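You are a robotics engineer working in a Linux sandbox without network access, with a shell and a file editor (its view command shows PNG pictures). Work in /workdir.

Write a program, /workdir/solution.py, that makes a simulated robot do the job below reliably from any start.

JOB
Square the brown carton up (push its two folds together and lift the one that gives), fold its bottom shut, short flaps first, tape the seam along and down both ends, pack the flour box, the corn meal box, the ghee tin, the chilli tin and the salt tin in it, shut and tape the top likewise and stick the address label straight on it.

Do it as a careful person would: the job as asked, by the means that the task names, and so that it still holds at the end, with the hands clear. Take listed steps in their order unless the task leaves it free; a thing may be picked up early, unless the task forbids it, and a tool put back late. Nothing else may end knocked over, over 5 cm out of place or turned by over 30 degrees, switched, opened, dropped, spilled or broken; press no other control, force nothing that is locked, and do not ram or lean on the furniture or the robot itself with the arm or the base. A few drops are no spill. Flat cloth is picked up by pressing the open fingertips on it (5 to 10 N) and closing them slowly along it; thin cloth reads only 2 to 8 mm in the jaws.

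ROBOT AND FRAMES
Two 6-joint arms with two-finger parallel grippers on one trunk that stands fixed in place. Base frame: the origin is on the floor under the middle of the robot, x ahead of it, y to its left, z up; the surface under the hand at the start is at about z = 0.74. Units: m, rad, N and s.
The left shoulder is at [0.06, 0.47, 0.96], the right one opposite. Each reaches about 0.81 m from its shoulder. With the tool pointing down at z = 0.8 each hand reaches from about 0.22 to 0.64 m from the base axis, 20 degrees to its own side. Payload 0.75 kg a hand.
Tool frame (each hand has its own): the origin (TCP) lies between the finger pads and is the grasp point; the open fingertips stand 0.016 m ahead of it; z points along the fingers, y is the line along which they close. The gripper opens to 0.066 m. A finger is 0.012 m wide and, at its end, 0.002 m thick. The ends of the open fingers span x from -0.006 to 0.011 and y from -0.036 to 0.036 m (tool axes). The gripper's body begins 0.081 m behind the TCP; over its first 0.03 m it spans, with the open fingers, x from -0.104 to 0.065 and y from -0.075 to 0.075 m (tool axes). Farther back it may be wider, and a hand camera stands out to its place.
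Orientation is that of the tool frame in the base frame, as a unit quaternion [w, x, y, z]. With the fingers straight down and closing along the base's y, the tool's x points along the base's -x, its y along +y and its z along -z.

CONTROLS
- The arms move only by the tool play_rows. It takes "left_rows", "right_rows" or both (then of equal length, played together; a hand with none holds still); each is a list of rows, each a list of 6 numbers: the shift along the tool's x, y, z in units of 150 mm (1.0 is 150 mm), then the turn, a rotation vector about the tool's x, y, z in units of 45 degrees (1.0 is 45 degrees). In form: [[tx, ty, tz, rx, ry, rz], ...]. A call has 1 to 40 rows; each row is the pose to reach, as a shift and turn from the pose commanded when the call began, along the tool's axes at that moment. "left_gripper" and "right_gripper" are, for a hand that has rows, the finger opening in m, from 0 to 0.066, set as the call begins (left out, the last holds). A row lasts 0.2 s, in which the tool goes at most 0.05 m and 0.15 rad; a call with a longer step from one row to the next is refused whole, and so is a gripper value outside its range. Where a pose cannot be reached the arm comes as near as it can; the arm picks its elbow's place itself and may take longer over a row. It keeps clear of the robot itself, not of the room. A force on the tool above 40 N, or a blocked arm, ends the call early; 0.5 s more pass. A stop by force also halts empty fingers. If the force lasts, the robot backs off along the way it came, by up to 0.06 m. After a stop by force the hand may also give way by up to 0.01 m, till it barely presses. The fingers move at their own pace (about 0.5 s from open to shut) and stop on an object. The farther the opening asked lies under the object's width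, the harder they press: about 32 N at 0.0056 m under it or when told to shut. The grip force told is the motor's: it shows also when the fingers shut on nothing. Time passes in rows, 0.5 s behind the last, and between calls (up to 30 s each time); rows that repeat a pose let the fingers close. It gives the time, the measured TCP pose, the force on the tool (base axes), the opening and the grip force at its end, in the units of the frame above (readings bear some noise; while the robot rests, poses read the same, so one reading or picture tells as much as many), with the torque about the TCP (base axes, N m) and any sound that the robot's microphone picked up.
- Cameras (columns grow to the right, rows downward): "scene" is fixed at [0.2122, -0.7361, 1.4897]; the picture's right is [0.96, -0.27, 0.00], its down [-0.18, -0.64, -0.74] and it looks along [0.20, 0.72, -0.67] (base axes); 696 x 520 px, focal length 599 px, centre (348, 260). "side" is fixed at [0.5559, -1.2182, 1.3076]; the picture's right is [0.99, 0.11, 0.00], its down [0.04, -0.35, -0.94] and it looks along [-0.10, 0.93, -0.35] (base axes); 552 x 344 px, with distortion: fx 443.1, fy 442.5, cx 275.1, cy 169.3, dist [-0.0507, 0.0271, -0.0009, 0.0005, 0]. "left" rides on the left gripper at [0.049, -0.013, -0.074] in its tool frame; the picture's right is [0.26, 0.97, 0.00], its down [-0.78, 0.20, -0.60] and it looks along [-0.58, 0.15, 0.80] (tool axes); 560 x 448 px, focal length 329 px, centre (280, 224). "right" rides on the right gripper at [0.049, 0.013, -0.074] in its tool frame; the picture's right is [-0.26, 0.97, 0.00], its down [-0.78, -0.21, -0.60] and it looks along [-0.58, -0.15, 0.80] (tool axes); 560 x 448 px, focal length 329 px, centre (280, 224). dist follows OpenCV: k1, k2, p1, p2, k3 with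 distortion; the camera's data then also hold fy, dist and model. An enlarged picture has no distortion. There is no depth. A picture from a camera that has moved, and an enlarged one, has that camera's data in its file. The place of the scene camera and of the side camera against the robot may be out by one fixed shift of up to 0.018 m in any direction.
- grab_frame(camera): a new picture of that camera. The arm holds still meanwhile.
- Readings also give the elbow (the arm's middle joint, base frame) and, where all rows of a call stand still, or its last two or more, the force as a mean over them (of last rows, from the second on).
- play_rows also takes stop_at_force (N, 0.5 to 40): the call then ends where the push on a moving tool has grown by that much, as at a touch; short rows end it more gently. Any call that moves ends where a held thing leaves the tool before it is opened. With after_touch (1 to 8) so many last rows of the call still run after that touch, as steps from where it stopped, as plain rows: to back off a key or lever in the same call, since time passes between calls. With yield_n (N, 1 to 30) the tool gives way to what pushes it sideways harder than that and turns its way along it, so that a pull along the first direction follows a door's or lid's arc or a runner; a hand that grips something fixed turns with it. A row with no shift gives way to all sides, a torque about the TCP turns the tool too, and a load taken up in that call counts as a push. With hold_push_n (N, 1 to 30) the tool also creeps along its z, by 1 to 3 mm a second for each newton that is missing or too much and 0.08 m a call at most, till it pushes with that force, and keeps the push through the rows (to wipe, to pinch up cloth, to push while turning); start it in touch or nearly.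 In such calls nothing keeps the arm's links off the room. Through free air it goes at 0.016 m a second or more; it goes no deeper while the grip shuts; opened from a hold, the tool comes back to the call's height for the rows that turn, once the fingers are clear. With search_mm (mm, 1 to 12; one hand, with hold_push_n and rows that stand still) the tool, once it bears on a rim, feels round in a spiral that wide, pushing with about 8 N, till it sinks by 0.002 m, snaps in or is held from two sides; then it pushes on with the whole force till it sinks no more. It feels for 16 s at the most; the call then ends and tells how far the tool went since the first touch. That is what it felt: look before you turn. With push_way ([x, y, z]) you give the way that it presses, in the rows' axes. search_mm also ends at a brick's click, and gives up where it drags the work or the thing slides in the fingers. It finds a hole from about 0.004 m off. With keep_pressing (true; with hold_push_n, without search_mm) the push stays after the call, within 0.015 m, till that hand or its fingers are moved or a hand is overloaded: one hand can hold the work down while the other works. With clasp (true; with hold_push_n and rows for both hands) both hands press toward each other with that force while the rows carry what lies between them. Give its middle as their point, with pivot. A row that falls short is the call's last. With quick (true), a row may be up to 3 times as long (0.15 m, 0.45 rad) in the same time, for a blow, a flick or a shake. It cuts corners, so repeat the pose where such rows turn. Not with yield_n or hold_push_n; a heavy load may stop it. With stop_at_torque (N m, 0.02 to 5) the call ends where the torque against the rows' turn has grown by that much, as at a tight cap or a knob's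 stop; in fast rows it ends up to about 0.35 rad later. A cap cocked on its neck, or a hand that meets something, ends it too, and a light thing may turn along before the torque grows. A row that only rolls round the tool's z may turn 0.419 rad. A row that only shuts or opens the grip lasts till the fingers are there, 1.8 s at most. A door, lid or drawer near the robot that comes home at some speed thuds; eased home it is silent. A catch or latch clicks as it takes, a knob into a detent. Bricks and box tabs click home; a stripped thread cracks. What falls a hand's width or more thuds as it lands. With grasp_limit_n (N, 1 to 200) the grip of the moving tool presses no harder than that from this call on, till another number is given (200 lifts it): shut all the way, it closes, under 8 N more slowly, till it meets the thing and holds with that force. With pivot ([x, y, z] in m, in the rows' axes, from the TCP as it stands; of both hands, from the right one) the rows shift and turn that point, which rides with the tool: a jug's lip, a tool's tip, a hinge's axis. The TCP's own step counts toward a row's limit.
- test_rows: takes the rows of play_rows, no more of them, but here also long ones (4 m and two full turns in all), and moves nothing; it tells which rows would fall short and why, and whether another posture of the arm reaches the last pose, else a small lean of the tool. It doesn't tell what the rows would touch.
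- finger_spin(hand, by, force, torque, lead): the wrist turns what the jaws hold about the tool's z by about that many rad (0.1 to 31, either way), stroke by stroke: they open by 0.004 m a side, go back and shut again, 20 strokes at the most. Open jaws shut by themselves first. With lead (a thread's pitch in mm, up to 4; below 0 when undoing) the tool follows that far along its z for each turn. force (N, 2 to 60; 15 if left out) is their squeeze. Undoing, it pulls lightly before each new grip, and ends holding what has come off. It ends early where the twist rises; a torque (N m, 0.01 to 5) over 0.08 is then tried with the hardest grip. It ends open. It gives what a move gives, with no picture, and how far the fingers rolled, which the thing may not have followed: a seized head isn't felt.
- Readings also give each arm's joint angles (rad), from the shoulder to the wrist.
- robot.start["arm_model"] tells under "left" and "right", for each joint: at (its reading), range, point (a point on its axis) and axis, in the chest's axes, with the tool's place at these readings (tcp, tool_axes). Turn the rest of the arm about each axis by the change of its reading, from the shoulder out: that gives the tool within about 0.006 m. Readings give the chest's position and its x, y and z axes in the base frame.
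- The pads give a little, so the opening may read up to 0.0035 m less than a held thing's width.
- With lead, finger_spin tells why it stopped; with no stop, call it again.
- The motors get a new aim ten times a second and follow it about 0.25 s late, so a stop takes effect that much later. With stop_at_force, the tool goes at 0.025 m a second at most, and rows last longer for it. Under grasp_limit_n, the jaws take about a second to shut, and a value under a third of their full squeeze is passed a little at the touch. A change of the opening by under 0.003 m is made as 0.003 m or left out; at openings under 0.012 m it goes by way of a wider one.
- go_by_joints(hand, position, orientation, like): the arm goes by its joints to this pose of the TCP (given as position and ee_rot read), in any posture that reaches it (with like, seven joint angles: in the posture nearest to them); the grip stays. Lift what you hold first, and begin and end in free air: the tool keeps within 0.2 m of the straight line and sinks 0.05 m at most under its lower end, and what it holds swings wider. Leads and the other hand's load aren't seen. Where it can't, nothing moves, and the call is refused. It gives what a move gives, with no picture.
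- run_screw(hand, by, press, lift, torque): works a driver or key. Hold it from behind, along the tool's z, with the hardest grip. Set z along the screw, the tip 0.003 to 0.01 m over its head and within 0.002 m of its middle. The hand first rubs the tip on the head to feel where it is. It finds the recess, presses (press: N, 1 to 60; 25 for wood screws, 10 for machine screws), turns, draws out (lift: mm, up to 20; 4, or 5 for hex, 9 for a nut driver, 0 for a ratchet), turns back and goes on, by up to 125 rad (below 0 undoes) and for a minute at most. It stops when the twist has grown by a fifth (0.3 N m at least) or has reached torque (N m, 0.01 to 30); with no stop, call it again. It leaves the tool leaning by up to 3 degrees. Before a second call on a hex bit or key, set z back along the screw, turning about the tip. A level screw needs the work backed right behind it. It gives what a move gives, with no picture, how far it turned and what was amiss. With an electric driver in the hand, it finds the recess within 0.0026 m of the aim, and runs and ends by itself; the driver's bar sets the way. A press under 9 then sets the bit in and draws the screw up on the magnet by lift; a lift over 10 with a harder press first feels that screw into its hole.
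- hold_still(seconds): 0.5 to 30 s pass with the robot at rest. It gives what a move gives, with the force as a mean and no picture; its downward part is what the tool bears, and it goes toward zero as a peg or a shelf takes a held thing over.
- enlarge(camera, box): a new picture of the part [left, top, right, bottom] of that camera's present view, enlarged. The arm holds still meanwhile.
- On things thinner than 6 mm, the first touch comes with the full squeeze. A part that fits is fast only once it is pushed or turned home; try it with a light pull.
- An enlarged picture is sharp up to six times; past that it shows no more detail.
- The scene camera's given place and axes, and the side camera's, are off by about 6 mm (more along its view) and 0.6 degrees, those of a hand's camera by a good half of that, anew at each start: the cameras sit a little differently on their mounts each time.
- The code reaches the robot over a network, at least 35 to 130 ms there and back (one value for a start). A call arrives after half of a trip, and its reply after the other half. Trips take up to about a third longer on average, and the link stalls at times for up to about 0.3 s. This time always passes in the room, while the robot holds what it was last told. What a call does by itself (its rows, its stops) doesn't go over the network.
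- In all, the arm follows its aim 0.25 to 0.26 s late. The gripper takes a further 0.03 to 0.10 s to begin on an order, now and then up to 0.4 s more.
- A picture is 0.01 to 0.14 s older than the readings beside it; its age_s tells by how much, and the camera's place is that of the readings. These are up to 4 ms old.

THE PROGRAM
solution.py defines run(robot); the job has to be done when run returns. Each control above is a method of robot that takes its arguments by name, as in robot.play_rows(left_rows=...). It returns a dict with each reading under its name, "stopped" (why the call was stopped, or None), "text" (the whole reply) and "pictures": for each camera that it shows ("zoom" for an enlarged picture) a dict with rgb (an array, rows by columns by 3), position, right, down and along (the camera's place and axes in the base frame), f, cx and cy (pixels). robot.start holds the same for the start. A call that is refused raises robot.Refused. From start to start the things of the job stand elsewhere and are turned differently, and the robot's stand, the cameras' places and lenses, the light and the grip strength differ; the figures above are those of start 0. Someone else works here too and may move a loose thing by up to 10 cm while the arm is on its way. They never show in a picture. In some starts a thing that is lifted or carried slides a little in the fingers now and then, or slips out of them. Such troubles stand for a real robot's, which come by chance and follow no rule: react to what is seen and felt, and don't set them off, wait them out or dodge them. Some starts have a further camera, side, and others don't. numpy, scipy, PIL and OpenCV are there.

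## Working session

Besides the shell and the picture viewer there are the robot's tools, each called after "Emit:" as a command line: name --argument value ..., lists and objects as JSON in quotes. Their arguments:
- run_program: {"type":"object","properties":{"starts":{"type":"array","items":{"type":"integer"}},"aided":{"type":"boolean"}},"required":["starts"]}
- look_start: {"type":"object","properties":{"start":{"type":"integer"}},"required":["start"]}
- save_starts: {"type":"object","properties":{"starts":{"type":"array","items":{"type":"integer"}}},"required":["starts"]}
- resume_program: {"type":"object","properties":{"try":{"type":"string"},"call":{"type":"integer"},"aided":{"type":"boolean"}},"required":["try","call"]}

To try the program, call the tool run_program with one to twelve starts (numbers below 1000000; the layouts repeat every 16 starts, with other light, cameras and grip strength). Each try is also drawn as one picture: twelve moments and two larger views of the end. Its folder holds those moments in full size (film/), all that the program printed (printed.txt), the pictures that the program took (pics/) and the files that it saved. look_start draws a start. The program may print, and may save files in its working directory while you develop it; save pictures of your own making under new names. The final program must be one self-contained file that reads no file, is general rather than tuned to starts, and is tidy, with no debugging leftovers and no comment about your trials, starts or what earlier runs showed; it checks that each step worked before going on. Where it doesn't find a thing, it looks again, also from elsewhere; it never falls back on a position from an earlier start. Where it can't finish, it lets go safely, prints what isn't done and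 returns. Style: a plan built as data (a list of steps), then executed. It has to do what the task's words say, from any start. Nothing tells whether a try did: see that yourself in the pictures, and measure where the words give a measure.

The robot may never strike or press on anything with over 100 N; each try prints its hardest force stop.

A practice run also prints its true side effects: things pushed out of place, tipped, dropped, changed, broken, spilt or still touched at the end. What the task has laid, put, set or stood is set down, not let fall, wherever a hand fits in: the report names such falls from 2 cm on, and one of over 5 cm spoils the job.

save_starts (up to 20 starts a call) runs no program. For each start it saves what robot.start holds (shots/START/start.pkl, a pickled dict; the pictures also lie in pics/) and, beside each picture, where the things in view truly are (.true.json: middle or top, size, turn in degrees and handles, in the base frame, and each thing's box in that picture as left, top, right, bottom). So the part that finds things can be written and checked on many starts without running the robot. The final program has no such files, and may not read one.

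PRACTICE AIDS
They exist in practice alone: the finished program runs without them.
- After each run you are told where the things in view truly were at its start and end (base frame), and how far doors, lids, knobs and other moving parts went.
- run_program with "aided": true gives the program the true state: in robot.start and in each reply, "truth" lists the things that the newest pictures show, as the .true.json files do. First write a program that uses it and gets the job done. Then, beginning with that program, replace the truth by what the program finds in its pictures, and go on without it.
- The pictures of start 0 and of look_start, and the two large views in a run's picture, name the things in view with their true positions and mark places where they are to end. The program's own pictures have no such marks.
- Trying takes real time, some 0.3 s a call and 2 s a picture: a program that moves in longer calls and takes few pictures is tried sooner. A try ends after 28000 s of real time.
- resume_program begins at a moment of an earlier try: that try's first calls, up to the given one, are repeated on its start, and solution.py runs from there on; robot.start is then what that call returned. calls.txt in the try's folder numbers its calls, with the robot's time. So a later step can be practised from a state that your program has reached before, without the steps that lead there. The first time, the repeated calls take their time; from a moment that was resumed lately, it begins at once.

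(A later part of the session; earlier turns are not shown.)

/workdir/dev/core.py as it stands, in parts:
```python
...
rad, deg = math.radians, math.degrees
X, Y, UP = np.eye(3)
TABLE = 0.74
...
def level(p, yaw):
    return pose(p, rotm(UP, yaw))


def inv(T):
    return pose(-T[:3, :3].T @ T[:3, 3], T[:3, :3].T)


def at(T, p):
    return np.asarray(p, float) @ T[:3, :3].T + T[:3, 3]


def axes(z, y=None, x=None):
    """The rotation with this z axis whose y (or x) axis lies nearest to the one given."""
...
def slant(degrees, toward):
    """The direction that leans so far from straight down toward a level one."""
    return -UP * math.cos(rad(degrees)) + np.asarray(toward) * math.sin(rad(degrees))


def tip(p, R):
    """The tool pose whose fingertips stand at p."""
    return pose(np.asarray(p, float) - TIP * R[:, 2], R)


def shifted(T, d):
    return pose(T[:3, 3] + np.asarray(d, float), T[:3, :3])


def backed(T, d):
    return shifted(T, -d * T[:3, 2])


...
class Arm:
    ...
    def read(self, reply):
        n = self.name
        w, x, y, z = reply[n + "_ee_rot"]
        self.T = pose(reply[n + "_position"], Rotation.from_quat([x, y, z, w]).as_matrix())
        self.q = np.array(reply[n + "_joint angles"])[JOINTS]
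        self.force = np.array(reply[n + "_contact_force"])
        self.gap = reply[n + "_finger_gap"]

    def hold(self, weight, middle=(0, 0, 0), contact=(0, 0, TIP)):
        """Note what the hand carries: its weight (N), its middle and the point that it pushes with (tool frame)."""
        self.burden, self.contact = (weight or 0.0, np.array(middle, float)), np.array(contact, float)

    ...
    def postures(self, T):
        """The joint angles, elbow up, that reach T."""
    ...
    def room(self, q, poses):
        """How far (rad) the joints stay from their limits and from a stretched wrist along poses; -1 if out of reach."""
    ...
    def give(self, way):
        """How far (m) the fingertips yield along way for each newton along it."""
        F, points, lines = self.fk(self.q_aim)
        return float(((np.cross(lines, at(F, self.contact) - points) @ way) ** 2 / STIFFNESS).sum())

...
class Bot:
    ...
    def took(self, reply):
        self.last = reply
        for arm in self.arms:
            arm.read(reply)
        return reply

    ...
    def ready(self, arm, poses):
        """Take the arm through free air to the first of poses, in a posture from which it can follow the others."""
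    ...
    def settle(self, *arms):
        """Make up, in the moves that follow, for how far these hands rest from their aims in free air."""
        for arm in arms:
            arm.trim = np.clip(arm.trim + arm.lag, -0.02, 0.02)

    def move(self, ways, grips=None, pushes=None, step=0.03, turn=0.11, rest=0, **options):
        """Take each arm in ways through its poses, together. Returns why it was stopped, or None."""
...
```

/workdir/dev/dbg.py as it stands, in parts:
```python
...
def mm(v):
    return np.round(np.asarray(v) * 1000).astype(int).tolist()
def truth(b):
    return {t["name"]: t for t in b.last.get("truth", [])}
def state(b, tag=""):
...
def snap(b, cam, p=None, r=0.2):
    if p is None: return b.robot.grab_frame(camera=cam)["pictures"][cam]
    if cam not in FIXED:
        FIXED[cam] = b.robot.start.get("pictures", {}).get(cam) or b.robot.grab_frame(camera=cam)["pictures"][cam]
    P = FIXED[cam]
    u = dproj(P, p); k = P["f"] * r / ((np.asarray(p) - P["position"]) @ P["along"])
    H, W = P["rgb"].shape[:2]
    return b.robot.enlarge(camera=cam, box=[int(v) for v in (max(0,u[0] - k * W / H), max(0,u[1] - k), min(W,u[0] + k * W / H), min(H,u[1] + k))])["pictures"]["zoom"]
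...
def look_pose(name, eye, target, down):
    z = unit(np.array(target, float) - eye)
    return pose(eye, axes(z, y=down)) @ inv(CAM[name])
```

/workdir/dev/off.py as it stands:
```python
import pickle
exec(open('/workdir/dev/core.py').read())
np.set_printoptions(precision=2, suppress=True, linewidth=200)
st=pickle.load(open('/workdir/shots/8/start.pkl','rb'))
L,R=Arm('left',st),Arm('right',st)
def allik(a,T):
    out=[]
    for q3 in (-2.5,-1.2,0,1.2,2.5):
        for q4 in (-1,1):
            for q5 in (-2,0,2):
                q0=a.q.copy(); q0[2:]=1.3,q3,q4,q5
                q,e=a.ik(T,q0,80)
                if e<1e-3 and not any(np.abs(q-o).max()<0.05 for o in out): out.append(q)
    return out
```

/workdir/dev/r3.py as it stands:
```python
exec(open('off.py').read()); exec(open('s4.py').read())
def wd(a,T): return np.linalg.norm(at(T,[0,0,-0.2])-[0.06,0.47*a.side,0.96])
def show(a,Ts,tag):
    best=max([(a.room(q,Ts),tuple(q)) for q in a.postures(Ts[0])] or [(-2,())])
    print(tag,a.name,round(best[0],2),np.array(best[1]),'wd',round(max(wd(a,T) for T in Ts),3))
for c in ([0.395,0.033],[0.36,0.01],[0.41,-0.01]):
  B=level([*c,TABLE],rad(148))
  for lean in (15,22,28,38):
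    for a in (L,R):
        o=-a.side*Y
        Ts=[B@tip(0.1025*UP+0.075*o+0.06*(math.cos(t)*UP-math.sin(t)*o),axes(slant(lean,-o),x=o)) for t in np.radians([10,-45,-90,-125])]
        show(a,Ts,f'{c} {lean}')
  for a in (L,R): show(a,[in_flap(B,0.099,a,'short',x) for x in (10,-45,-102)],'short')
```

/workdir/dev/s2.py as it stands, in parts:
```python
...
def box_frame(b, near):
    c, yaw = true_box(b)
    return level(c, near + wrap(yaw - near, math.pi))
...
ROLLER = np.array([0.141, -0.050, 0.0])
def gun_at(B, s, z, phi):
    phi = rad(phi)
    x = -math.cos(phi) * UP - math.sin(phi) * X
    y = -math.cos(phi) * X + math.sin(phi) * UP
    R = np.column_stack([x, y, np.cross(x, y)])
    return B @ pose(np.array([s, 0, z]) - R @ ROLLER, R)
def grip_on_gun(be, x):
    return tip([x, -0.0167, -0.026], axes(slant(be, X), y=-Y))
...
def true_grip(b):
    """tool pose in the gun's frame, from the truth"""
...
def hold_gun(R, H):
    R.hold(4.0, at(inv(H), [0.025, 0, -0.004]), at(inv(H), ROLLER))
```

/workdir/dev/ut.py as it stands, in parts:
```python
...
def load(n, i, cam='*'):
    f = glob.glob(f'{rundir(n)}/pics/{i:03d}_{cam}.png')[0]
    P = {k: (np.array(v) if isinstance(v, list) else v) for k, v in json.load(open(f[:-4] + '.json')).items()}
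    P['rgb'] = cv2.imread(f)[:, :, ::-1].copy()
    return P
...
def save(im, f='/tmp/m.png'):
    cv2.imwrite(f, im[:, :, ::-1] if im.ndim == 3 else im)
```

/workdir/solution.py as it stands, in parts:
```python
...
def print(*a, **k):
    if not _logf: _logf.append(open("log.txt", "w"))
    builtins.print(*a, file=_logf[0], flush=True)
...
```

```bash
cd /workdir/dev; for r in 041 042 043 044 045 050; do echo $r $(ls /workdir/runs/${r}_start8/pics/*.png | xargs -n1 basename | tail -14 | tr '\n' ' '); done; cat e16.py | head -60
```

```text
041 142_zoom.png 147_scene.png 148_zoom.png 150_zoom.png 152_zoom.png 155_zoom.png 156_side.png 157_zoom.png
042 143_zoom.png 155_side.png 156_zoom.png 159_zoom.png 162_zoom.png 163_scene.png 164_zoom.png
043 088_zoom.png 116_scene.png 117_zoom.png 118_side.png 119_zoom.png 134_zoom.png 135_zoom.png
044 136_zoom.png 151_side.png 152_zoom.png 155_zoom.png 158_zoom.png 159_scene.png 160_zoom.png
045 137_zoom.png 146_scene.png 147_zoom.png 148_side.png 149_zoom.png 153_zoom.png 154_zoom.png 160_zoom.png 161_zoom.png
050 165_side.png 166_zoom.png 171_zoom.png 178_zoom.png 186_left.png 187_scene.png 188_zoom.png
def extra(b):
    for n, t in truth(b).items():
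        if not any(k in n for k in ("carton", " tin", " box", "label", "gun")): print("   NEW", t)
def main(b):
    L, R = b.L, b.R
    import os
    print("can read", os.path.exists("/workdir/dev/core.py"), os.getcwd())
    b.swing(R, R.T.copy())
    b.took(b.robot.hold_still(seconds=0.5))
    B = box_frame(b, rad(148)); lead = B[:3, 0]; top = 0.1788; rim = 0.9165 - TABLE
    press = lambda z, s=0.035: B @ tip([s, 0, rim + z], axes(slant(20, -X), x=X))
    L.rebase(press(0.006)); L.cmd = L.advance(press(0.006), -18 * UP)
    H = true_grip(b); hold_gun(R, H)
    def go(pts, push, tag, **k):
        b.move({R: [gun_at(B, s, top + z, phi) @ H for s, z, phi in pts]}, pushes={R: push}, step=k.pop("step", 0.008), **k)
        h = true_grip(b); roll = at(inv(B), at(R.T @ inv(h), ROLLER)) - top * UP
        brief(b, f"{tag} roller={mm(roll)}", "R"); extra(b)
    look = lambda s, z: snap(b, "side", at(B, [s, 0, top + z]), 0.07)
    p = 2
    go([(-0.145, 0.0, 8), (-0.135, -0.06, p)], 0 * UP, "beside", step=0.02)
    go([(-0.125, -0.06, p)], 4 * lead, f"wall")
    go([(-0.125, -0.004, 5)], 4 * lead + 2 * UP, "edge")
    go([(-0.125, 0.01, 8), (-0.118, 0.022, 12)], 1 * lead + 3 * UP, "edge")
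    go([(-0.105, 0.022, 12), (-0.095, 0.016, 12)], 1 * lead - 3 * UP, "top")
    go([(-0.03, 0.016, 12)], 2 * lead - 7 * UP, "top"); state(b); both(b, at(B, top * UP), 0.2)
    b.move({L: press(0.006)}, pushes={L: -8 * UP}, rest=1); state(b, "8N")
    b.move({L: press(0.012)}, rest=1); state(b, "0N"); brief(b)
    b.move({L: press(0.05)}, rest=1); state(b, "off"); brief(b)
    both(b, at(B, top * UP), 0.2)
    side = lambda z, s=0.0: B @ tip([s, -0.055, top + z], axes(slant(35, Y), x=-Y))
    b.move({L: shifted(press(0.07), -0.06 * B[:3, 1])})
    b.ready(L, [side(0.06), side(0)])
    b.move({L: side(0.0)}, grips={L: 0.05}, pushes={L: -10 * UP}, step=0.01); state(b, "side"); brief(b)
    go([(0.03, 0.016, 18), (0.095, 0.016, 28)], 2 * lead - 7 * UP, "top"); state(b); both(b, at(B, top * UP), 0.2)
```

```bash
cd /workdir/dev; python3 mont.py 44 -c 3 -s 0.8 -o /tmp/a.png 152 155 158; python3 mont.py 45 -c 3 -s 0.8 -o /tmp/b.png 147 149 153 ; python3 - <<'E'
import cv2, numpy as np
a=cv2.imread('/tmp/a.png'); b=cv2.imread('/tmp/b.png')
W=max(a.shape[1],b.shape[1])
p=lambda i: np.pad(i,((0,0),(0,W-i.shape[1]),(0,0)))
cv2.imwrite('/tmp/m.png',np.vstack([p(a),p(b)]))
E
```

```text
/workdir/runs/044_start8 3 (278, 1326, 3)
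/workdir/runs/045_start8 3 (416, 1671, 3)
```

View /tmp/m.png

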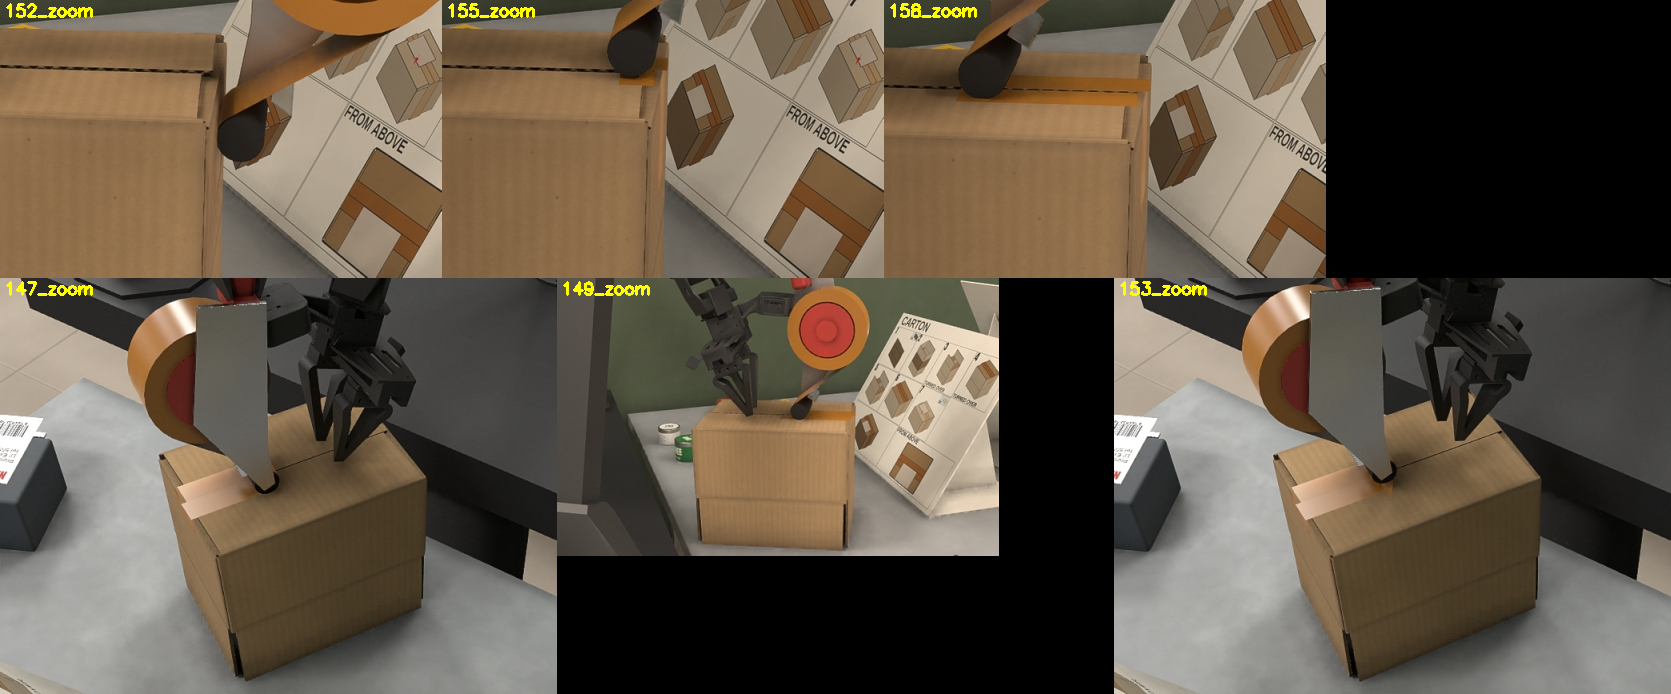

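```bash
cd /workdir/runs; awk '/^def main/,0' 044_start8/solution.py; cut -c1-150 044_start8/log.txt | grep -v "^   grip" | head -40; cd ../dev; python3 - <<'E'
from ut import *
a=load(44,160)['rgb']; b=load(45,161)['rgb']; c=load(50,188)['rgb']
print(a.shape,b.shape,c.shape)
H=max(i.shape[0] for i in (a,b,c))
save(np.clip(np.hstack([np.pad(i,((0,H-i.shape[0]),(0,0),(0,0))) for i in (a,b,c)]).astype(float)*1.3,0,255).astype('u1'))
E
```

```text
def main(b):
    L, R = b.L, b.R
    b.swing(R, R.T.copy())
    b.took(b.robot.hold_still(seconds=0.5))
    B = box_frame(b, rad(148)); lead = B[:3, 0]; top = 0.1788
    H = true_grip(b); hold_gun(R, H)
    def go(pts, push, tag, **k):
        b.move({R: [gun_at(B, s, top + z, phi) @ H for s, z, phi in pts]}, pushes={R: push}, step=k.pop("step", 0.008), **k)
        h = true_grip(b); roll = at(inv(B), at(R.T @ inv(h), ROLLER)) - top * UP
        brief(b, f"{tag} roller={mm(roll)}", "R"); extra(b)
    look = lambda s, z: snap(b, "side", at(B, [s, 0, top + z]), 0.07)
    p = 2
    go([(-0.145, 0.0, 8), (-0.135, -0.06, p)], 0 * UP, "beside", step=0.02)
    z = -0.06
    for f in (1, 2, 3, 4, 5):
        go([(-0.125, z, p)], f * lead, f"wall {f}")
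        z += 0.008
        go([(-0.125, z, p)], f * lead + 1 * UP, f"up {f}")
    state(b); look(-0.11, -0.03)
    go([(-0.125, -0.004, 5)], 4 * lead + 2 * UP, "edge")
    go([(-0.125, 0.01, 8), (-0.118, 0.022, 12)], 2 * lead + 3 * UP, "edge"); look(-0.11, -0.03)
    go([(-0.105, 0.022, 12), (-0.095, 0.016, 12)], 3 * lead - 3 * UP, "top")
    go([(-0.04, 0.016, 12)], 3 * lead - 7 * UP, "top"); state(b); look(-0.09, -0.02); snap(b, "scene", at(B, [-0.09, 0, top]), 0.08)
beside roller=[-138,1,-61] R tip=[524,-47,1037] lag=[-1,2,1] F=[3,2,2] g=21.7 
wall 1 roller=[-127,0,-70] R tip=[516,-41,1034] lag=[-3,1,4] F=[22,15,-1] g=21.7 
up 1 roller=[-125,-2,-61] R tip=[515,-40,1043] lag=[-1,0,3] F=[7,2,-10] g=21.7 
wall 2 roller=[-124,-2,-59] R tip=[514,-39,1045] lag=[0,-1,1] F=[16,10,0] g=21.7 
up 2 roller=[-126,-1,-52] R tip=[513,-39,1053] lag=[1,-1,1] F=[-1,-3,-12] g=21.7 
wall 3 roller=[-126,-1,-52] R tip=[513,-39,1053] lag=[1,-1,1] F=[3,-2,-7] g=21.7 
up 3 roller=[-124,-3,-43] R tip=[512,-38,1063] lag=[2,-2,0] F=[-2,-7,-12] g=21.7 
wall 4 roller=[-125,-3,-42] R tip=[511,-37,1063] lag=[3,-3,0] F=[-4,-8,-6] g=22.0 
  NOTE heard rip
up 4 roller=[-125,-6,-33] R tip=[510,-36,1073] lag=[4,-4,-2] F=[-10,-13,-13] g=22.3 
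wall 5 roller=[-125,-4,-34] R tip=[507,-33,1072] lag=[7,-7,-2] F=[2,-4,-1] g=22.9 
  NOTE heard rip
up 5 roller=[-126,-6,-29] R tip=[506,-32,1079] lag=[8,-8,0] F=[-9,-13,-12] g=22.9 
     Bb=89 C[333, -59, 866] y-27 t90 Fb=90 L=88 Lb=93 R=88 Rb=91
edge roller=[-126,-5,-15] R tip=[497,-27,1093] lag=[8,-9,3] F=[5,0,-11] g=22.9 
edge roller=[-98,-10,15] R tip=[469,-10,1124] lag=[10,-13,-1] F=[18,20,5] g=21.7 
  NOTE heard rip
top roller=[-71,-8,13] R tip=[445,0,1122] lag=[14,-12,-5] F=[14,16,10] g=21.7 
  NOTE heard rip
top roller=[-34,-6,13] R tip=[410,13,1122] lag=[0,0,-5] F=[14,11,9] g=21.7 
  NOTE heard rip
     Bb=90 C[333, -59, 866] y-27 t90 Fb=90 L=88 Lb=93 R=88 Rb=91
(520, 696, 3) (347, 552, 3) (520, 696, 3)
```

View /tmp/m.png

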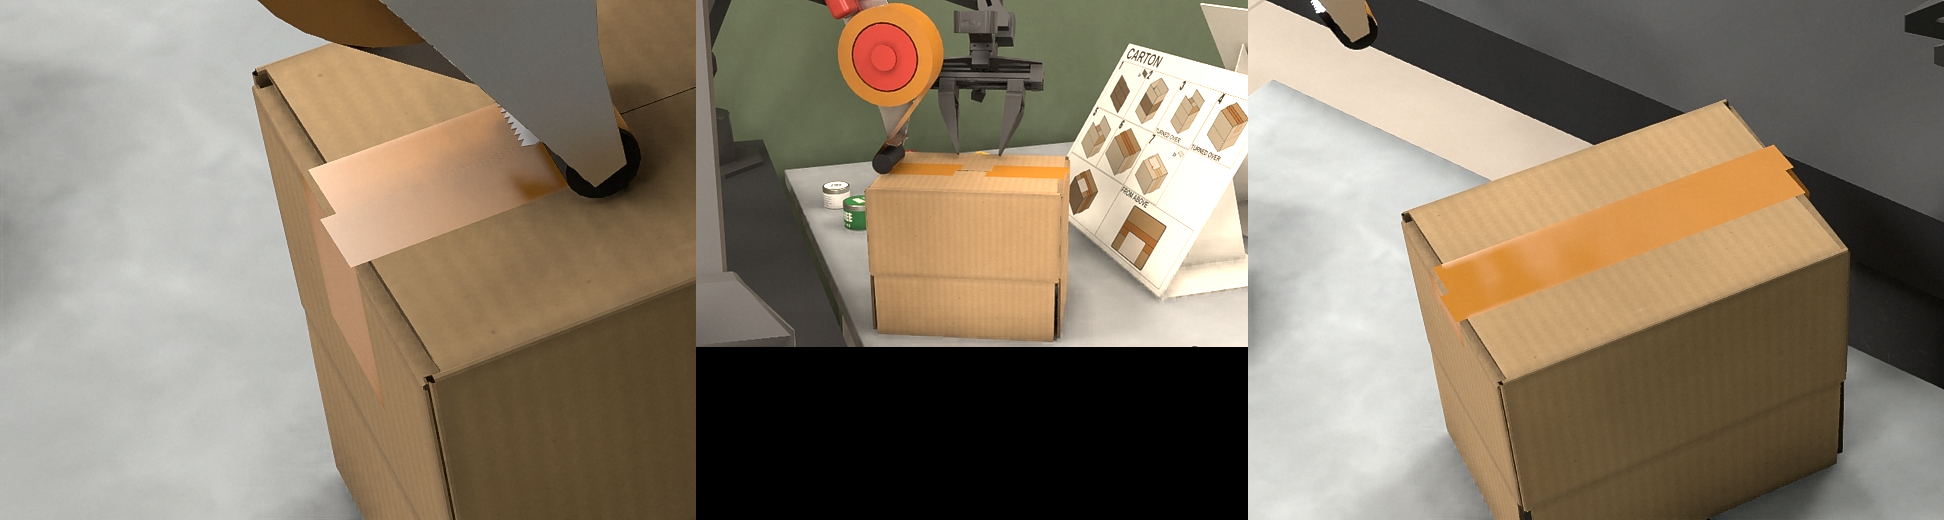

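```bash
cd /workdir/dev; sed -n 370,395p /workdir/runs/067_start8/calls.txt | cut -c1-100; cat r6.py; cat > r7.py <<'E'
exec(open('off.py').read()); exec(open('s2.py').read())
def wd(a,T): return np.linalg.norm(at(T,[0,0,-0.2])-[0.06,0.47*a.side,0.96])
H=grip_on_gun(46,-0.038)
for top in (0.105,0.1788):
  for c,az in (([0.375,0],154),([0.36,0.0],154),([0.41,-0.01],154),([0.34,0.05],154),([0.375,0],145)):
    B=level([*c,TABLE],rad(az))
    for p0,p1 in ((2,58),(-8,58),(-8,68)):
        Ts=[gun_at(B,s,top+z,p)@H for s,z,p in ((-0.15,0.05,10),(-0.14,-0.06,p0),(-0.12,-0.06,p0),(-0.11,0.02,15),(0.1,0.016,30),(0.125,0,p1),(0.11,-0.065,p1),(0.12,-0.065,40))]
        best=max([(R.room(q,Ts),tuple(q)) for q in R.postures(Ts[0])] or [(-2,())])
        print(top,c,az,p0,p1,round(best[0],2),np.round([wd(R,T) for T in Ts],2))
E
python3 r7.py
```

```text
370 670.4 s play_rows
371 672.6 s play_rows
372 673.8 s play_rows
373 678.4 s play_rows
374 680.4 s play_rows
375 681.8 s play_rows
376 684.0 s play_rows
377 686.0 s play_rows
378 687.5 s play_rows
379 689.1 s play_rows
380 690.3 s play_rows
381 693.1 s play_rows
382 696.3 s play_rows
383 697.4 s play_rows
384 698.9 s play_rows
385 701.1 s play_rows
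386 702.9 s play_rows
387 704.7 s play_rows
388 706.9 s play_rows
389 709.5 s play_rows
390 710.9 s play_rows
391 712.0 s play_rows
392 713.4 s play_rows
393 714.6 s play_rows
394 715.8 s play_rows
395 715.9 s grab_frame
exec(open('r3.py').read().split('for c in')[0]); exec(open('s2.py').read())
H=grip_on_gun(47,-0.038)
for pn in (58,45):
  path=[(-0.15,-0.03,2),(-0.125,-0.06,2),(-0.125,-0.004,6),(-0.122,0.012,14),(-0.112,0.02,20),(-0.04,0.016,20),(0.10,0.016,30),(0.128,0.01,pn-8),(0.126,-0.004,pn),(0.12,-0.065,pn),(0.14,-0.06,pn-10),(0.145,0.04,22)]
  for top in (0.179,0.105):
    print('phi',pn,'top',top)
    for y in (-0.03,0,0.03,0.06):
        out=f'y {y:5}'
        for x in (0.33,0.35,0.37,0.39,0.41,0.43):
            sc=[(max(wd(R,gun_at(level([x,y,TABLE],rad(az)),s,top+z,p)@H) for s,z,p in path),az) for az in range(130,175)]
            w,az=min(sc); out+=f' | {x}: {w:.3f} {az}'
        print(out)
0.105 [0.375, 0] 154 2 58 0.4 [0.55 0.52 0.51 0.51 0.51 0.55 0.53 0.5 ]
0.105 [0.375, 0] 154 -8 58 0.4 [0.55 0.55 0.54 0.51 0.51 0.55 0.53 0.5 ]
0.105 [0.375, 0] 154 -8 68 0.24 [0.55 0.55 0.54 0.51 0.51 0.56 0.55 0.5 ]
0.105 [0.36, 0.0] 154 2 58 0.39 [0.54 0.51 0.5  0.5  0.51 0.55 0.53 0.5 ]
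0.105 [0.36, 0.0] 154 -8 58 0.39 [0.54 0.54 0.53 0.5  0.51 0.55 0.53 0.5 ]
0.105 [0.36, 0.0] 154 -8 68 0.23 [0.54 0.54 0.53 0.5  0.51 0.56 0.55 0.5 ]
0.105 [0.41, -0.01] 154 2 58 0.44 [0.57 0.55 0.54 0.53 0.5  0.53 0.52 0.49]
0.105 [0.41, -0.01] 154 -8 58 0.44 [0.57 0.57 0.56 0.53 0.5  0.53 0.52 0.49]
0.105 [0.41, -0.01] 154 -8 68 0.29 [0.57 0.57 0.56 0.53 0.5  0.54 0.53 0.49]
0.105 [0.34, 0.05] 154 2 58 0.13 [0.56 0.53 0.52 0.53 0.55 0.6  0.58 0.56]
0.105 [0.34, 0.05] 154 -8 58 0.13 [0.56 0.55 0.54 0.53 0.55 0.6  0.58 0.56]
0.105 [0.34, 0.05] 154 -8 68 -1.0 [0.56 0.55 0.54 0.53 0.55 0.61 0.6  0.56]
0.105 [0.375, 0] 145 2 58 0.07 [0.53 0.49 0.49 0.5  0.55 0.6  0.59 0.55]
0.105 [0.375, 0] 145 -8 58 0.07 [0.53 0.51 0.5  0.5  0.55 0.6  0.59 0.55]
0.105 [0.375, 0] 145 -8 68 -1.0 [0.53 0.51 0.5  0.5  0.55 0.62 0.61 0.55]
0.1788 [0.375, 0] 154 2 58 0.5 [0.59 0.55 0.54 0.55 0.54 0.56 0.54 0.52]
0.1788 [0.375, 0] 154 -8 58 0.5 [0.59 0.57 0.56 0.55 0.54 0.56 0.54 0.52]
0.1788 [0.375, 0] 154 -8 68 0.37 [0.59 0.57 0.56 0.55 0.54 0.57 0.55 0.52]
0.1788 [0.36, 0.0] 154 2 58 0.49 [0.58 0.54 0.53 0.54 0.54 0.56 0.54 0.52]
0.1788 [0.36, 0.0] 154 -8 58 0.49 [0.58 0.56 0.55 0.54 0.54 0.56 0.54 0.52]
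0.1788 [0.36, 0.0] 154 -8 68 0.35 [0.58 0.56 0.55 0.54 0.54 0.57 0.55 0.52]
0.1788 [0.41, -0.01] 154 2 58 -2 [0.61 0.57 0.56 0.57 0.54 0.55 0.52 0.51]
0.1788 [0.41, -0.01] 154 -8 58 -2 [0.61 0.6  0.59 0.57 0.54 0.55 0.52 0.51]
0.1788 [0.41, -0.01] 154 -8 68 -2 [0.61 0.6  0.59 0.57 0.54 0.55 0.53 0.51]
0.1788 [0.34, 0.05] 154 2 58 -1.0 [0.6  0.55 0.55 0.57 0.59 0.62 0.59 0.57]
0.1788 [0.34, 0.05] 154 -8 58 -1.0 [0.6  0.57 0.56 0.57 0.59 0.62 0.59 0.57]
0.1788 [0.34, 0.05] 154 -8 68 -1.0 [0.6  0.57 0.56 0.57 0.59 0.62 0.61 0.57]
0.1788 [0.375, 0] 145 2 58 -1.0 [0.57 0.52 0.52 0.54 0.58 0.62 0.6  0.57]
0.1788 [0.375, 0] 145 -8 58 -1.0 [0.57 0.54 0.53 0.54 0.58 0.62 0.6  0.57]
0.1788 [0.375, 0] 145 -8 68 -1.0 [0.57 0.54 0.53 0.54 0.58 0.63 0.61 0.57]
```

```bash
cd /workdir/dev; cat > e28.py <<'E'
RESUME = 67
def main(b):
    L, R = b.L, b.R; top = 0.105
    b.took(b.robot.hold_still(seconds=0.5))
    B = box_frame(b, rad(150)); lead = B[:3, 0]
    H = true_grip(b); hold_gun(R, H)
    press = lambda z, s=0.035: B @ tip([s, 0, top + z], axes(slant(20, -X), x=X))
    def go(pts, push, tag, **k):
        b.move({R: [gun_at(B, s, top + z, phi) @ H for s, z, phi in pts]}, pushes={R: push}, step=k.pop("step", 0.008), **k)
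        print(tag, pts[-1], mm(at(inv(B), at(R.T @ inv(H), ROLLER)) - top * UP), round(R.gap * 1000, 1), b.last["stopped"] or "")
    look = lambda s, z: snap(b, "side", at(B, [s, 0, top + z]), 0.07)
    p = -8
    go([(-0.15, -0.02, p), (-0.14, -0.06, p)], 0 * UP, "beside", step=0.02); b.settle(R)
    go([(-0.125, -0.065, p)], 4 * lead, "wall"); look(-0.11, -0.02)
    for z in (-0.05, -0.035, -0.02): go([(-0.125, z, p)], 4 * lead + 1 * UP, "up")
    go([(-0.125, -0.004, 0)], 4 * lead + 2 * UP, "edge")
    go([(-0.125, 0.01, 8), (-0.118, 0.022, 15)], 1 * lead + 3 * UP, "edge")
    go([(-0.105, 0.022, 16), (-0.095, 0.016, 16)], 1 * lead - 3 * UP, "top")
    go([(-0.045, 0.016, 12)], -7 * UP, "top")
    b.move({L: press(0.01)}, rest=1)
    b.move({L: [press(0.03, 0.06), press(0.07, 0.12), shifted(press(0.08, 0.12), -0.16 * B[:3, 1])]}); state(b, "off")
    side = lambda z, s=0.0: B @ tip([s, -0.05, top + z], axes(slant(48, Y), x=-Y))
    b.ready(L, [shifted(side(0.05), -0.04 * B[:3, 1]), side(0)])
    b.move({L: side(0.025)}, grips={L: 0.05})
    b.move({L: side(0.004)}, pushes={L: -14 * UP}, step=0.01); state(b, "side")
    go([(0.0, 0.016, 16), (0.06, 0.016, 24), (0.10, 0.016, 32)], -7 * UP, "top")
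    pn = 62
    go([(0.115, 0.014, 42), (0.128, 0.010, pn - 6)], -3.5 * UP, "edge")
    go([(0.126, -0.004, pn)], -1 * UP - 2 * lead, "edge"); look(0.11, -0.0)
    go([(0.120, -0.006, pn)], -1 * UP - 5 * lead, "edge"); look(0.11, -0.0)
    for z in (-0.025, -0.045, -0.062): go([(0.120, z, pn)], -1 * UP - 5 * lead, "wall")
    look(0.11, -0.03)
    for phi in (54, 46, 38, 30):
        go([(0.120, -0.064, phi)], -1 * UP - 5 * lead, "cut")
        if "snap" in str(b.last.get("heard")): break
    look(0.11, -0.03)
    go([(0.14, -0.06, phi)], 0 * UP, "off")
    b.move({R: [shifted(R.aim, 0.13 * B[:3, 1] + 0.02 * UP), shifted(R.aim, 0.2 * B[:3, 1] + 0.15 * UP)]}, step=0.02); state(b, "away")
    b.move({L: side(0.01)}); b.move({L: [side(0.05), shifted(side(0.08), 0.1 * Y)]}); state(b)
    G = level([0.506, -0.176, 0.769], rad(3))
    H = true_grip(b); hold_gun(R, H); R.trim = np.zeros(3)
    b.move({R: [shifted(G @ H, 0.25 * UP - 0.03 * Y), shifted(G @ H, 0.04 * UP)]}); b.settle(R)
    b.move({R: shifted(G @ H, 0.002 * UP)}, step=0.008)
    R.hold(None); b.move({R: G @ H}, rest=1)
    b.move({}, grips={R: 0.045}, rest=2)
    b.move({R: [backed(R.aim, 0.06), shifted(backed(R.aim, 0.08), 0.15 * UP)]}); print(truth(b).get("red tape gun"))
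    T = look_pose("left", at(B, [0.26, -0.05, 0.26]), at(B, [0.08, 0, 0.08]), -UP)
    b.ready(b.L, [T]); snap(b, "left"); snap(b, "scene", at(B, [-0.08, 0, 0.08]), 0.1)
E
./mk.sh core.py dbg.py s1.py s2.py s3.py s4.py s5.py e28.py
```

```text
(no output)
```

Emit:
resume_program --try "067_start8" --call 373 --aided true

```text
start 8: the program ran to its end; ended at 748 s after 43 calls; force stops 0; side effects: kit chilli was dropped, not set down; chilli tin was let fall 7 cm into its place; picture: runs/068_start8/film.png
truly, at the start (base frame, m): brown carton middle [0.438, 0.176, 0.742], turned -90.0 degrees; flour box middle [0.456, 0.448, 0.761], turned -35.0 degrees; brown carton inside top [0.394, 0.176, 0.818], turned -90.0 degrees; corn meal box middle [0.575, 0.519, 0.761], turned 24.0 degrees; ghee tin middle [0.298, 0.356, 0.761], turned -72.0 degrees; chilli tin middle [0.446, 0.635, 0.758], turned -171.0 degrees; salt tin middle [0.28, 0.47, 0.758], turned 159.0 degrees; address label middle [0.438, -0.37, 0.815], turned -64.0 degrees; brown carton back bottom flap middle [0.35, 0.026, 0.751], turned to 0.0 degrees (shut 90.0, open 0.0); brown carton right bottom flap middle [0.354, -0.004, 0.744], turned to -0.0 degrees (shut 90.0, open 0.0); brown carton front bottom flap middle [0.349, 0.176, 0.742], turned to 0.0 degrees (shut 90.0, open 0.0); brown carton back wall middle [0.439, 0.026, 0.751], turned to 178.0 degrees (shut 90.0, open 0.0); brown carton left bottom flap middle [0.353, 0.206, 0.748], turned to 0.0 degrees (shut 90.0, open 0.0); brown carton right wall middle [0.439, -0.004, 0.744], turned to 2.0 degrees (shut 90.0, open 0.0); brown carton left wall middle [0.438, 0.206, 0.748], turned to 2.0 degrees (shut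 90.0, open 0.0); brown carton back top flap middle [0.527, 0.026, 0.751], turned to 0.0 degrees (shut 90.0, open 0.0)
truly, at the end (base frame, m): brown carton middle [0.327, -0.059, 0.792], turned 153.0 degrees; chilli tin middle [0.447, 0.622, 0.758], turned -164.0 degrees; address label middle [0.438, -0.37, 0.815], turned -64.0 degrees; brown carton right top flap middle [0.299, 0.043, 0.839], turned to 90.0 degrees (shut 90.0, open 0.0); brown carton right wall middle [0.265, 0.059, 0.792], turned to 87.8 degrees (shut 90.0, open 0.0); brown carton left top flap middle [0.42, -0.022, 0.839], turned to 90.0 degrees (shut 90.0, open 0.0); brown carton front top flap middle [0.345, -0.025, 0.843], turned to 90.2 degrees (shut 90.0, open 0.0); brown carton back top flap middle [0.375, 0.046, 0.843], turned to 90.3 degrees (shut 90.0, open 0.0); red tape gun middle [0.508, -0.174, 0.769], turned 3.0 degrees; brown carton left wall middle [0.455, -0.038, 0.792], turned to 87.8 degrees (shut 90.0, open 0.0); label feeder middle [0.461, -0.359, 0.777], turned -64.0 degrees; brown carton back wall middle [0.392, 0.08, 0.792], turned to 92.2 degrees (shut 90.0, open 0.0); brown carton back bottom flap middle [0.375, 0.046, 0.742], turned to 90.0 degrees (shut 90.0, open 0.0); brown carton front bottom flap middle [0.345, -0.025, 0.742], turned to 90.0 degrees (shut 90.0, open 0.0)
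truly, parts that move: brown carton back bottom flap turns from 90 (shut) to 0 (open) degrees: 0 at the start, 0 to 90 on the way, 90 at the end; brown carton right bottom flap turns from 90 (shut) to 0 (open) degrees: -0 at the start, -0 to -0 on the way, -0 at the end; brown carton front bottom flap turns from 90 (shut) to 0 (open) degrees: 0 at the start, 0 to 90 on the way, 90 at the end; brown carton back wall turns from 90 (shut) to 0 (open) degrees: 178 at the start, 92.2 to 178 on the way, 92.2 at the end; brown carton left bottom flap turns from 90 (shut) to 0 (open) degrees: 0 at the start, 0 to 0 on the way, 0 at the end; brown carton right wall turns from 90 (shut) to 0 (open) degrees: 2 at the start, 2 to 87.8 on the way, 87.8 at the end; brown carton left wall turns from 90 (shut) to 0 (open) degrees: 2 at the start, 2 to 87.8 on the way, 87.8 at the end; brown carton back top flap turns from 90 (shut) to 0 (open) degrees: 0 at the start, 0 to 90.3 on the way, 90.3 at the end
```

```bash
cd /workdir/dev; ./lg 140; ls /workdir/runs/068_start8/pics/*.png | xargs -n1 basename | tr '\n' ' '; python3 mont.py l -c 4 -s 0.8 'pics/*_zoom.png' 'pics/*_left.png'
```

```text
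resumed at 678.4 678.4
   grip: tips [-38, -15, -27] beta 46.4 lean -2.2 gap 0.0217
beside (-0.14, -0.06, -8) [-141, -1, -59] 21.7 
wall (-0.125, -0.065, -8) [-113, -3, -69] 22.3 
up (-0.125, -0.05, -8) [-109, -4, -53] 22.3 
up (-0.125, -0.035, -8) [-109, -4, -38] 22.3 
up (-0.125, -0.02, -8) [-109, -3, -23] 22.3 
edge (-0.125, -0.004, 0) [-108, -6, -5] 22.3 
edge (-0.118, 0.022, 15) [-110, -4, 20] 22.0 
      heard rip 692.1
top (-0.095, 0.016, 16) [-91, -2, 13] 22.0 
      heard rip 693.7
top (-0.045, 0.016, 12) [-47, 3, 13] 22.0 
    off Bt=90 C[327, -59, 792] y153 t90 Ft=90 Lt=90 Rt=90
    side Bt=90 C[327, -59, 792] y153 t90 Ft=90 Lt=90 Rt=90
      heard rip, rip, rip, rip 709.5
top (0.1, 0.016, 32) [98, 2, 12] 22.0 
edge (0.128, 0.01, 56) [135, 2, -7] 21.7 
edge (0.126, -0.004, 62) [120, 0, -6] 22.0 
edge (0.12, -0.006, 62) [106, -1, -8] 22.9 
wall (0.12, -0.025, 62) [105, -2, -24] 22.6 
wall (0.12, -0.045, 62) [105, -2, -44] 22.6 
wall (0.12, -0.062, 62) [105, -7, -48] 22.6 
cut (0.12, -0.064, 54) [102, -2, -62] 22.3 
      heard snap 722.6
cut (0.12, -0.064, 46) [105, -2, -60] 22.3 
off (0.14, -0.06, 46) [140, -1, -60] 22.3 
    away Bt=90 C[327, -59, 792] y153 t90 Ft=90 Lt=90 Rt=90
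     Bt=90 C[327, -59, 792] y153 t90 Ft=90 Lt=90 Rt=90
   grip: tips [-42, -14, -27] beta 45.3 lean -3.0 gap 0.0217
{'name': 'red tape gun', 'centre': [0.508, -0.174, 0.769], 'size': [0.307, 0.125, 0.058], 'yaw': 3.0, 'tilt': 0, 'foot_top_z': [0.74, 0.798]
439_side.png 440_zoom.png 457_zoom.png 459_zoom.png 463_zoom.png 466_zoom.png 478_left.png 479_scene.png 480_zoom.png /workdir/runs/068_start8 7 (832, 2228, 3)
```

View /tmp/m.png

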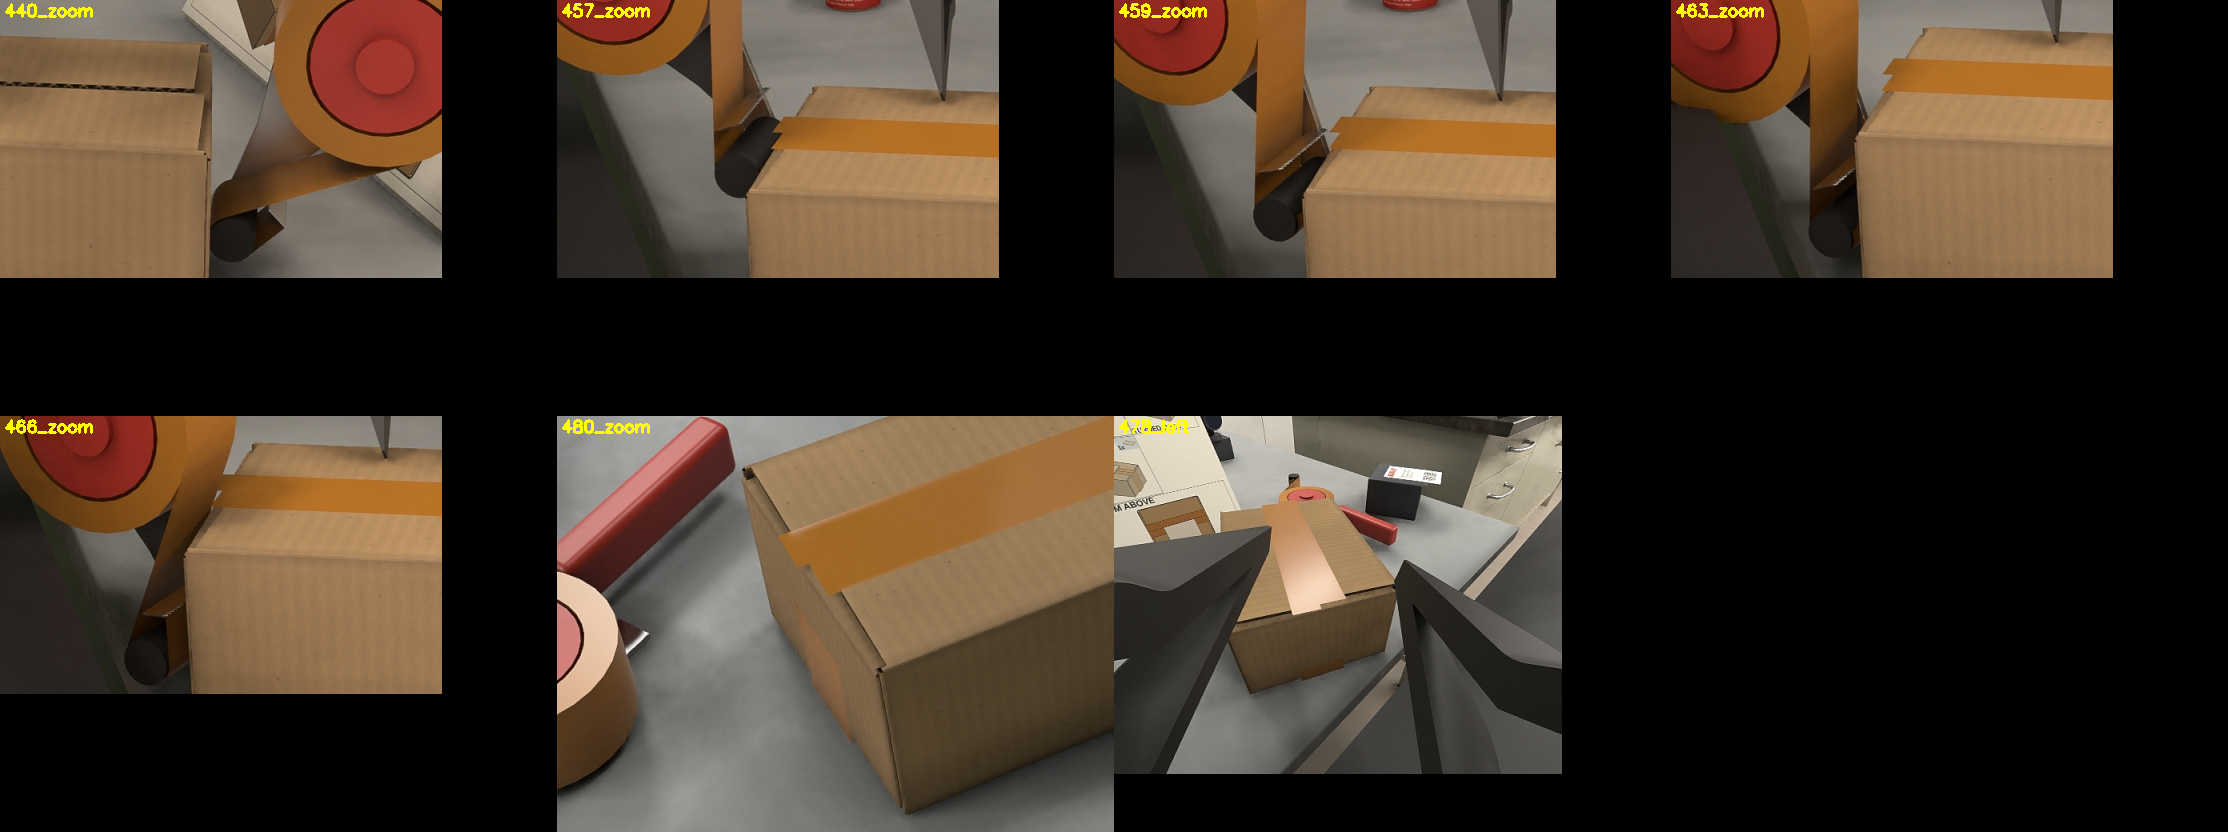

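```bash
cd /workdir/dev; cat > e29.py <<'E'
RESUME = 67
def main(b):
    L, R = b.L, b.R; top = 0.105
    b.took(b.robot.hold_still(seconds=0.5))
    B = box_frame(b, rad(150)); lead = B[:3, 0]
    H = true_grip(b); hold_gun(R, H)
    press = lambda z, s=0.035: B @ tip([s, 0, top + z], axes(slant(20, -X), x=X))
    def go(pts, push, tag, **k):
        b.move({R: [gun_at(B, s, top + z, phi) @ H for s, z, phi in pts]}, pushes={R: push}, step=k.pop("step", 0.008), **k)
        G = inv(B) @ R.T @ inv(H); r = at(G, ROLLER) - top * UP
        print(tag, np.round(pts[-1], 3), mm(r), "gap", round(R.gap * 1000, 1), "F", round(push @ lead + (pts[-1][0] - r[0]) / R.give(lead), 1), "give", round(R.give(lead) * 1000, 1), "axis", np.round(G[:3, 2], 3), b.last["stopped"] or "")
        return r
    look = lambda s, z: snap(b, "scene", at(B, [s, 0, top + z]), 0.07)
    p = -2
    go([(-0.15, -0.02, p), (-0.14, -0.075, p)], 0 * UP, "beside", step=0.02); b.settle(R)
    z = -0.078
    for f in (1, 2, 3, 4, 5, 6, 7, 8):
        go([(-0.1216, z, p)], f * lead, f"wall {f}")
        z += 0.008
        go([(-0.1216, z, p)], f * lead + 1 * UP, "up")
    go([(-0.125, -0.004, 0)], 7 * lead + 2 * UP, "edge")
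    go([(-0.125, 0.01, 8), (-0.118, 0.022, 15)], 1 * lead + 3 * UP, "edge")
    go([(-0.105, 0.022, 16), (-0.095, 0.016, 16)], 1 * lead - 3 * UP, "top")
    go([(-0.045, 0.016, 12)], -7 * UP, "top"); look(-0.11, -0.04)
    b.move({L: press(0.01)}, rest=1)
    b.move({L: [press(0.03, 0.06), press(0.07, 0.12), shifted(press(0.08, 0.12), -0.16 * B[:3, 1])]}); state(b, "off")
    side = lambda z, s=0.0: B @ tip([s, -0.05, top + z], axes(slant(48, Y), x=-Y))
    b.ready(L, [shifted(side(0.05), -0.04 * B[:3, 1]), side(0)])
    b.move({L: side(0.025)}, grips={L: 0.05})
    b.move({L: side(0.004)}, pushes={L: -14 * UP}, step=0.01); state(b, "side")
    go([(0.0, 0.016, 16), (0.06, 0.016, 24), (0.10, 0.016, 32)], -7 * UP, "top")
    pn = 62
    go([(0.115, 0.014, 42), (0.128, 0.010, pn - 6)], -3.5 * UP, "edge")
    go([(0.126, -0.004, pn)], -1 * UP - 2 * lead, "edge")
    go([(0.120, -0.004, pn)], - 9 * lead, "edge")
    z = -0.004
    for f in (9, 8.5, 8, 7.5, 7, 6.5, 6, 5.5):
        z -= 0.009
        go([(0.120, z, pn)], -1 * UP - f * lead, f"wall {f}")
    for phi in (54, 46, 38, 30):
        go([(0.120, z, phi)], -1 * UP - 5 * lead, "cut")
        if "snap" in str(b.last.get("heard")): break
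    go([(0.14, -0.06, phi)], 0 * UP, "off")
    b.move({R: [shifted(R.aim, 0.13 * B[:3, 1] + 0.02 * UP), shifted(R.aim, 0.2 * B[:3, 1] + 0.15 * UP)]}, step=0.02); state(b, "away")
    b.move({L: side(0.01)}); b.move({L: [side(0.05), shifted(side(0.08), 0.1 * Y)]}); state(b)
    H = true_grip(b)
    T = look_pose("left", at(B, [0.26, -0.05, 0.26]), at(B, [0.08, 0, 0.08]), -UP)
    b.ready(b.L, [T]); snap(b, "left")
E
./mk.sh core.py dbg.py s1.py s2.py s3.py s4.py s5.py e29.py
```

```text
(no output)
```

Emit:
resume_program --try "067_start8" --call 373 --aided true

```text
start 8: the program ran to its end; ended at 748 s after 48 calls; force stops 0; side effects: kit gun is still touched; kit chilli was dropped, not set down; chilli tin was let fall 7 cm into its place; picture: runs/069_start8/film.png
truly, at the start (base frame, m): brown carton middle [0.438, 0.176, 0.742], turned -90.0 degrees; flour box middle [0.456, 0.448, 0.761], turned -35.0 degrees; brown carton inside top [0.394, 0.176, 0.818], turned -90.0 degrees; corn meal box middle [0.575, 0.519, 0.761], turned 24.0 degrees; ghee tin middle [0.298, 0.356, 0.761], turned -72.0 degrees; chilli tin middle [0.446, 0.635, 0.758], turned -171.0 degrees; salt tin middle [0.28, 0.47, 0.758], turned 159.0 degrees; address label middle [0.438, -0.37, 0.815], turned -64.0 degrees; brown carton back bottom flap middle [0.35, 0.026, 0.751], turned to 0.0 degrees (shut 90.0, open 0.0); brown carton right bottom flap middle [0.354, -0.004, 0.744], turned to -0.0 degrees (shut 90.0, open 0.0); brown carton front bottom flap middle [0.349, 0.176, 0.742], turned to 0.0 degrees (shut 90.0, open 0.0); brown carton back wall middle [0.439, 0.026, 0.751], turned to 178.0 degrees (shut 90.0, open 0.0); brown carton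 left bottom flap middle [0.353, 0.206, 0.748], turned to 0.0 degrees (shut 90.0, open 0.0); brown carton right wall middle [0.439, -0.004, 0.744], turned to 2.0 degrees (shut 90.0, open 0.0); brown carton left wall middle [0.438, 0.206, 0.748], turned to 2.0 degrees (shut 90.0, open 0.0); brown carton back top flap middle [0.527, 0.026, 0.751], turned to 0.0 degrees (shut 90.0, open 0.0)
truly, at the end (base frame, m): brown carton middle [0.327, -0.06, 0.792], turned 153.0 degrees; chilli tin middle [0.447, 0.622, 0.758], turned -164.0 degrees; address label middle [0.438, -0.37, 0.815], turned -64.0 degrees; red tape gun middle [0.068, -0.069, 1.056], turned -29.0 degrees; brown carton right top flap middle [0.3, 0.043, 0.839], turned to 90.0 degrees (shut 90.0, open 0.0); brown carton right wall middle [0.265, 0.059, 0.792], turned to 87.7 degrees (shut 90.0, open 0.0); brown carton back top flap middle [0.375, 0.046, 0.843], turned to 90.3 degrees (shut 90.0, open 0.0); brown carton front top flap middle [0.345, -0.026, 0.843], turned to 90.2 degrees (shut 90.0, open 0.0); brown carton back wall middle [0.393, 0.08, 0.792], turned to 92.3 degrees (shut 90.0, open 0.0); brown carton left top flap middle [0.421, -0.023, 0.839], turned to 90.0 degrees (shut 90.0, open 0.0); brown carton front bottom flap middle [0.345, -0.026, 0.742], turned to 90.0 degrees (shut 90.0, open 0.0); brown carton left wall middle [0.455, -0.039, 0.792], turned to 87.7 degrees (shut 90.0, open 0.0)
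truly, parts that move: brown carton back bottom flap turns from 90 (shut) to 0 (open) degrees: 0 at the start, 0 to 0 on the way, 0 at the end; brown carton right bottom flap turns from 90 (shut) to 0 (open) degrees: -0 at the start, -0 to -0 on the way, -0 at the end; brown carton front bottom flap turns from 90 (shut) to 0 (open) degrees: 0 at the start, 0 to 90 on the way, 90 at the end; brown carton back wall turns from 90 (shut) to 0 (open) degrees: 178 at the start, 92.3 to 178 on the way, 92.3 at the end; brown carton left bottom flap turns from 90 (shut) to 0 (open) degrees: 0 at the start, 0 to 89.7 on the way, 89.7 at the end; brown carton right wall turns from 90 (shut) to 0 (open) degrees: 2 at the start, 2 to 87.7 on the way, 87.7 at the end; brown carton left wall turns from 90 (shut) to 0 (open) degrees: 2 at the start, 2 to 87.7 on the way, 87.7 at the end; brown carton back top flap turns from 90 (shut) to 0 (open) degrees: 0 at the start, 0 to 90.3 on the way, 90.3 at the end
```

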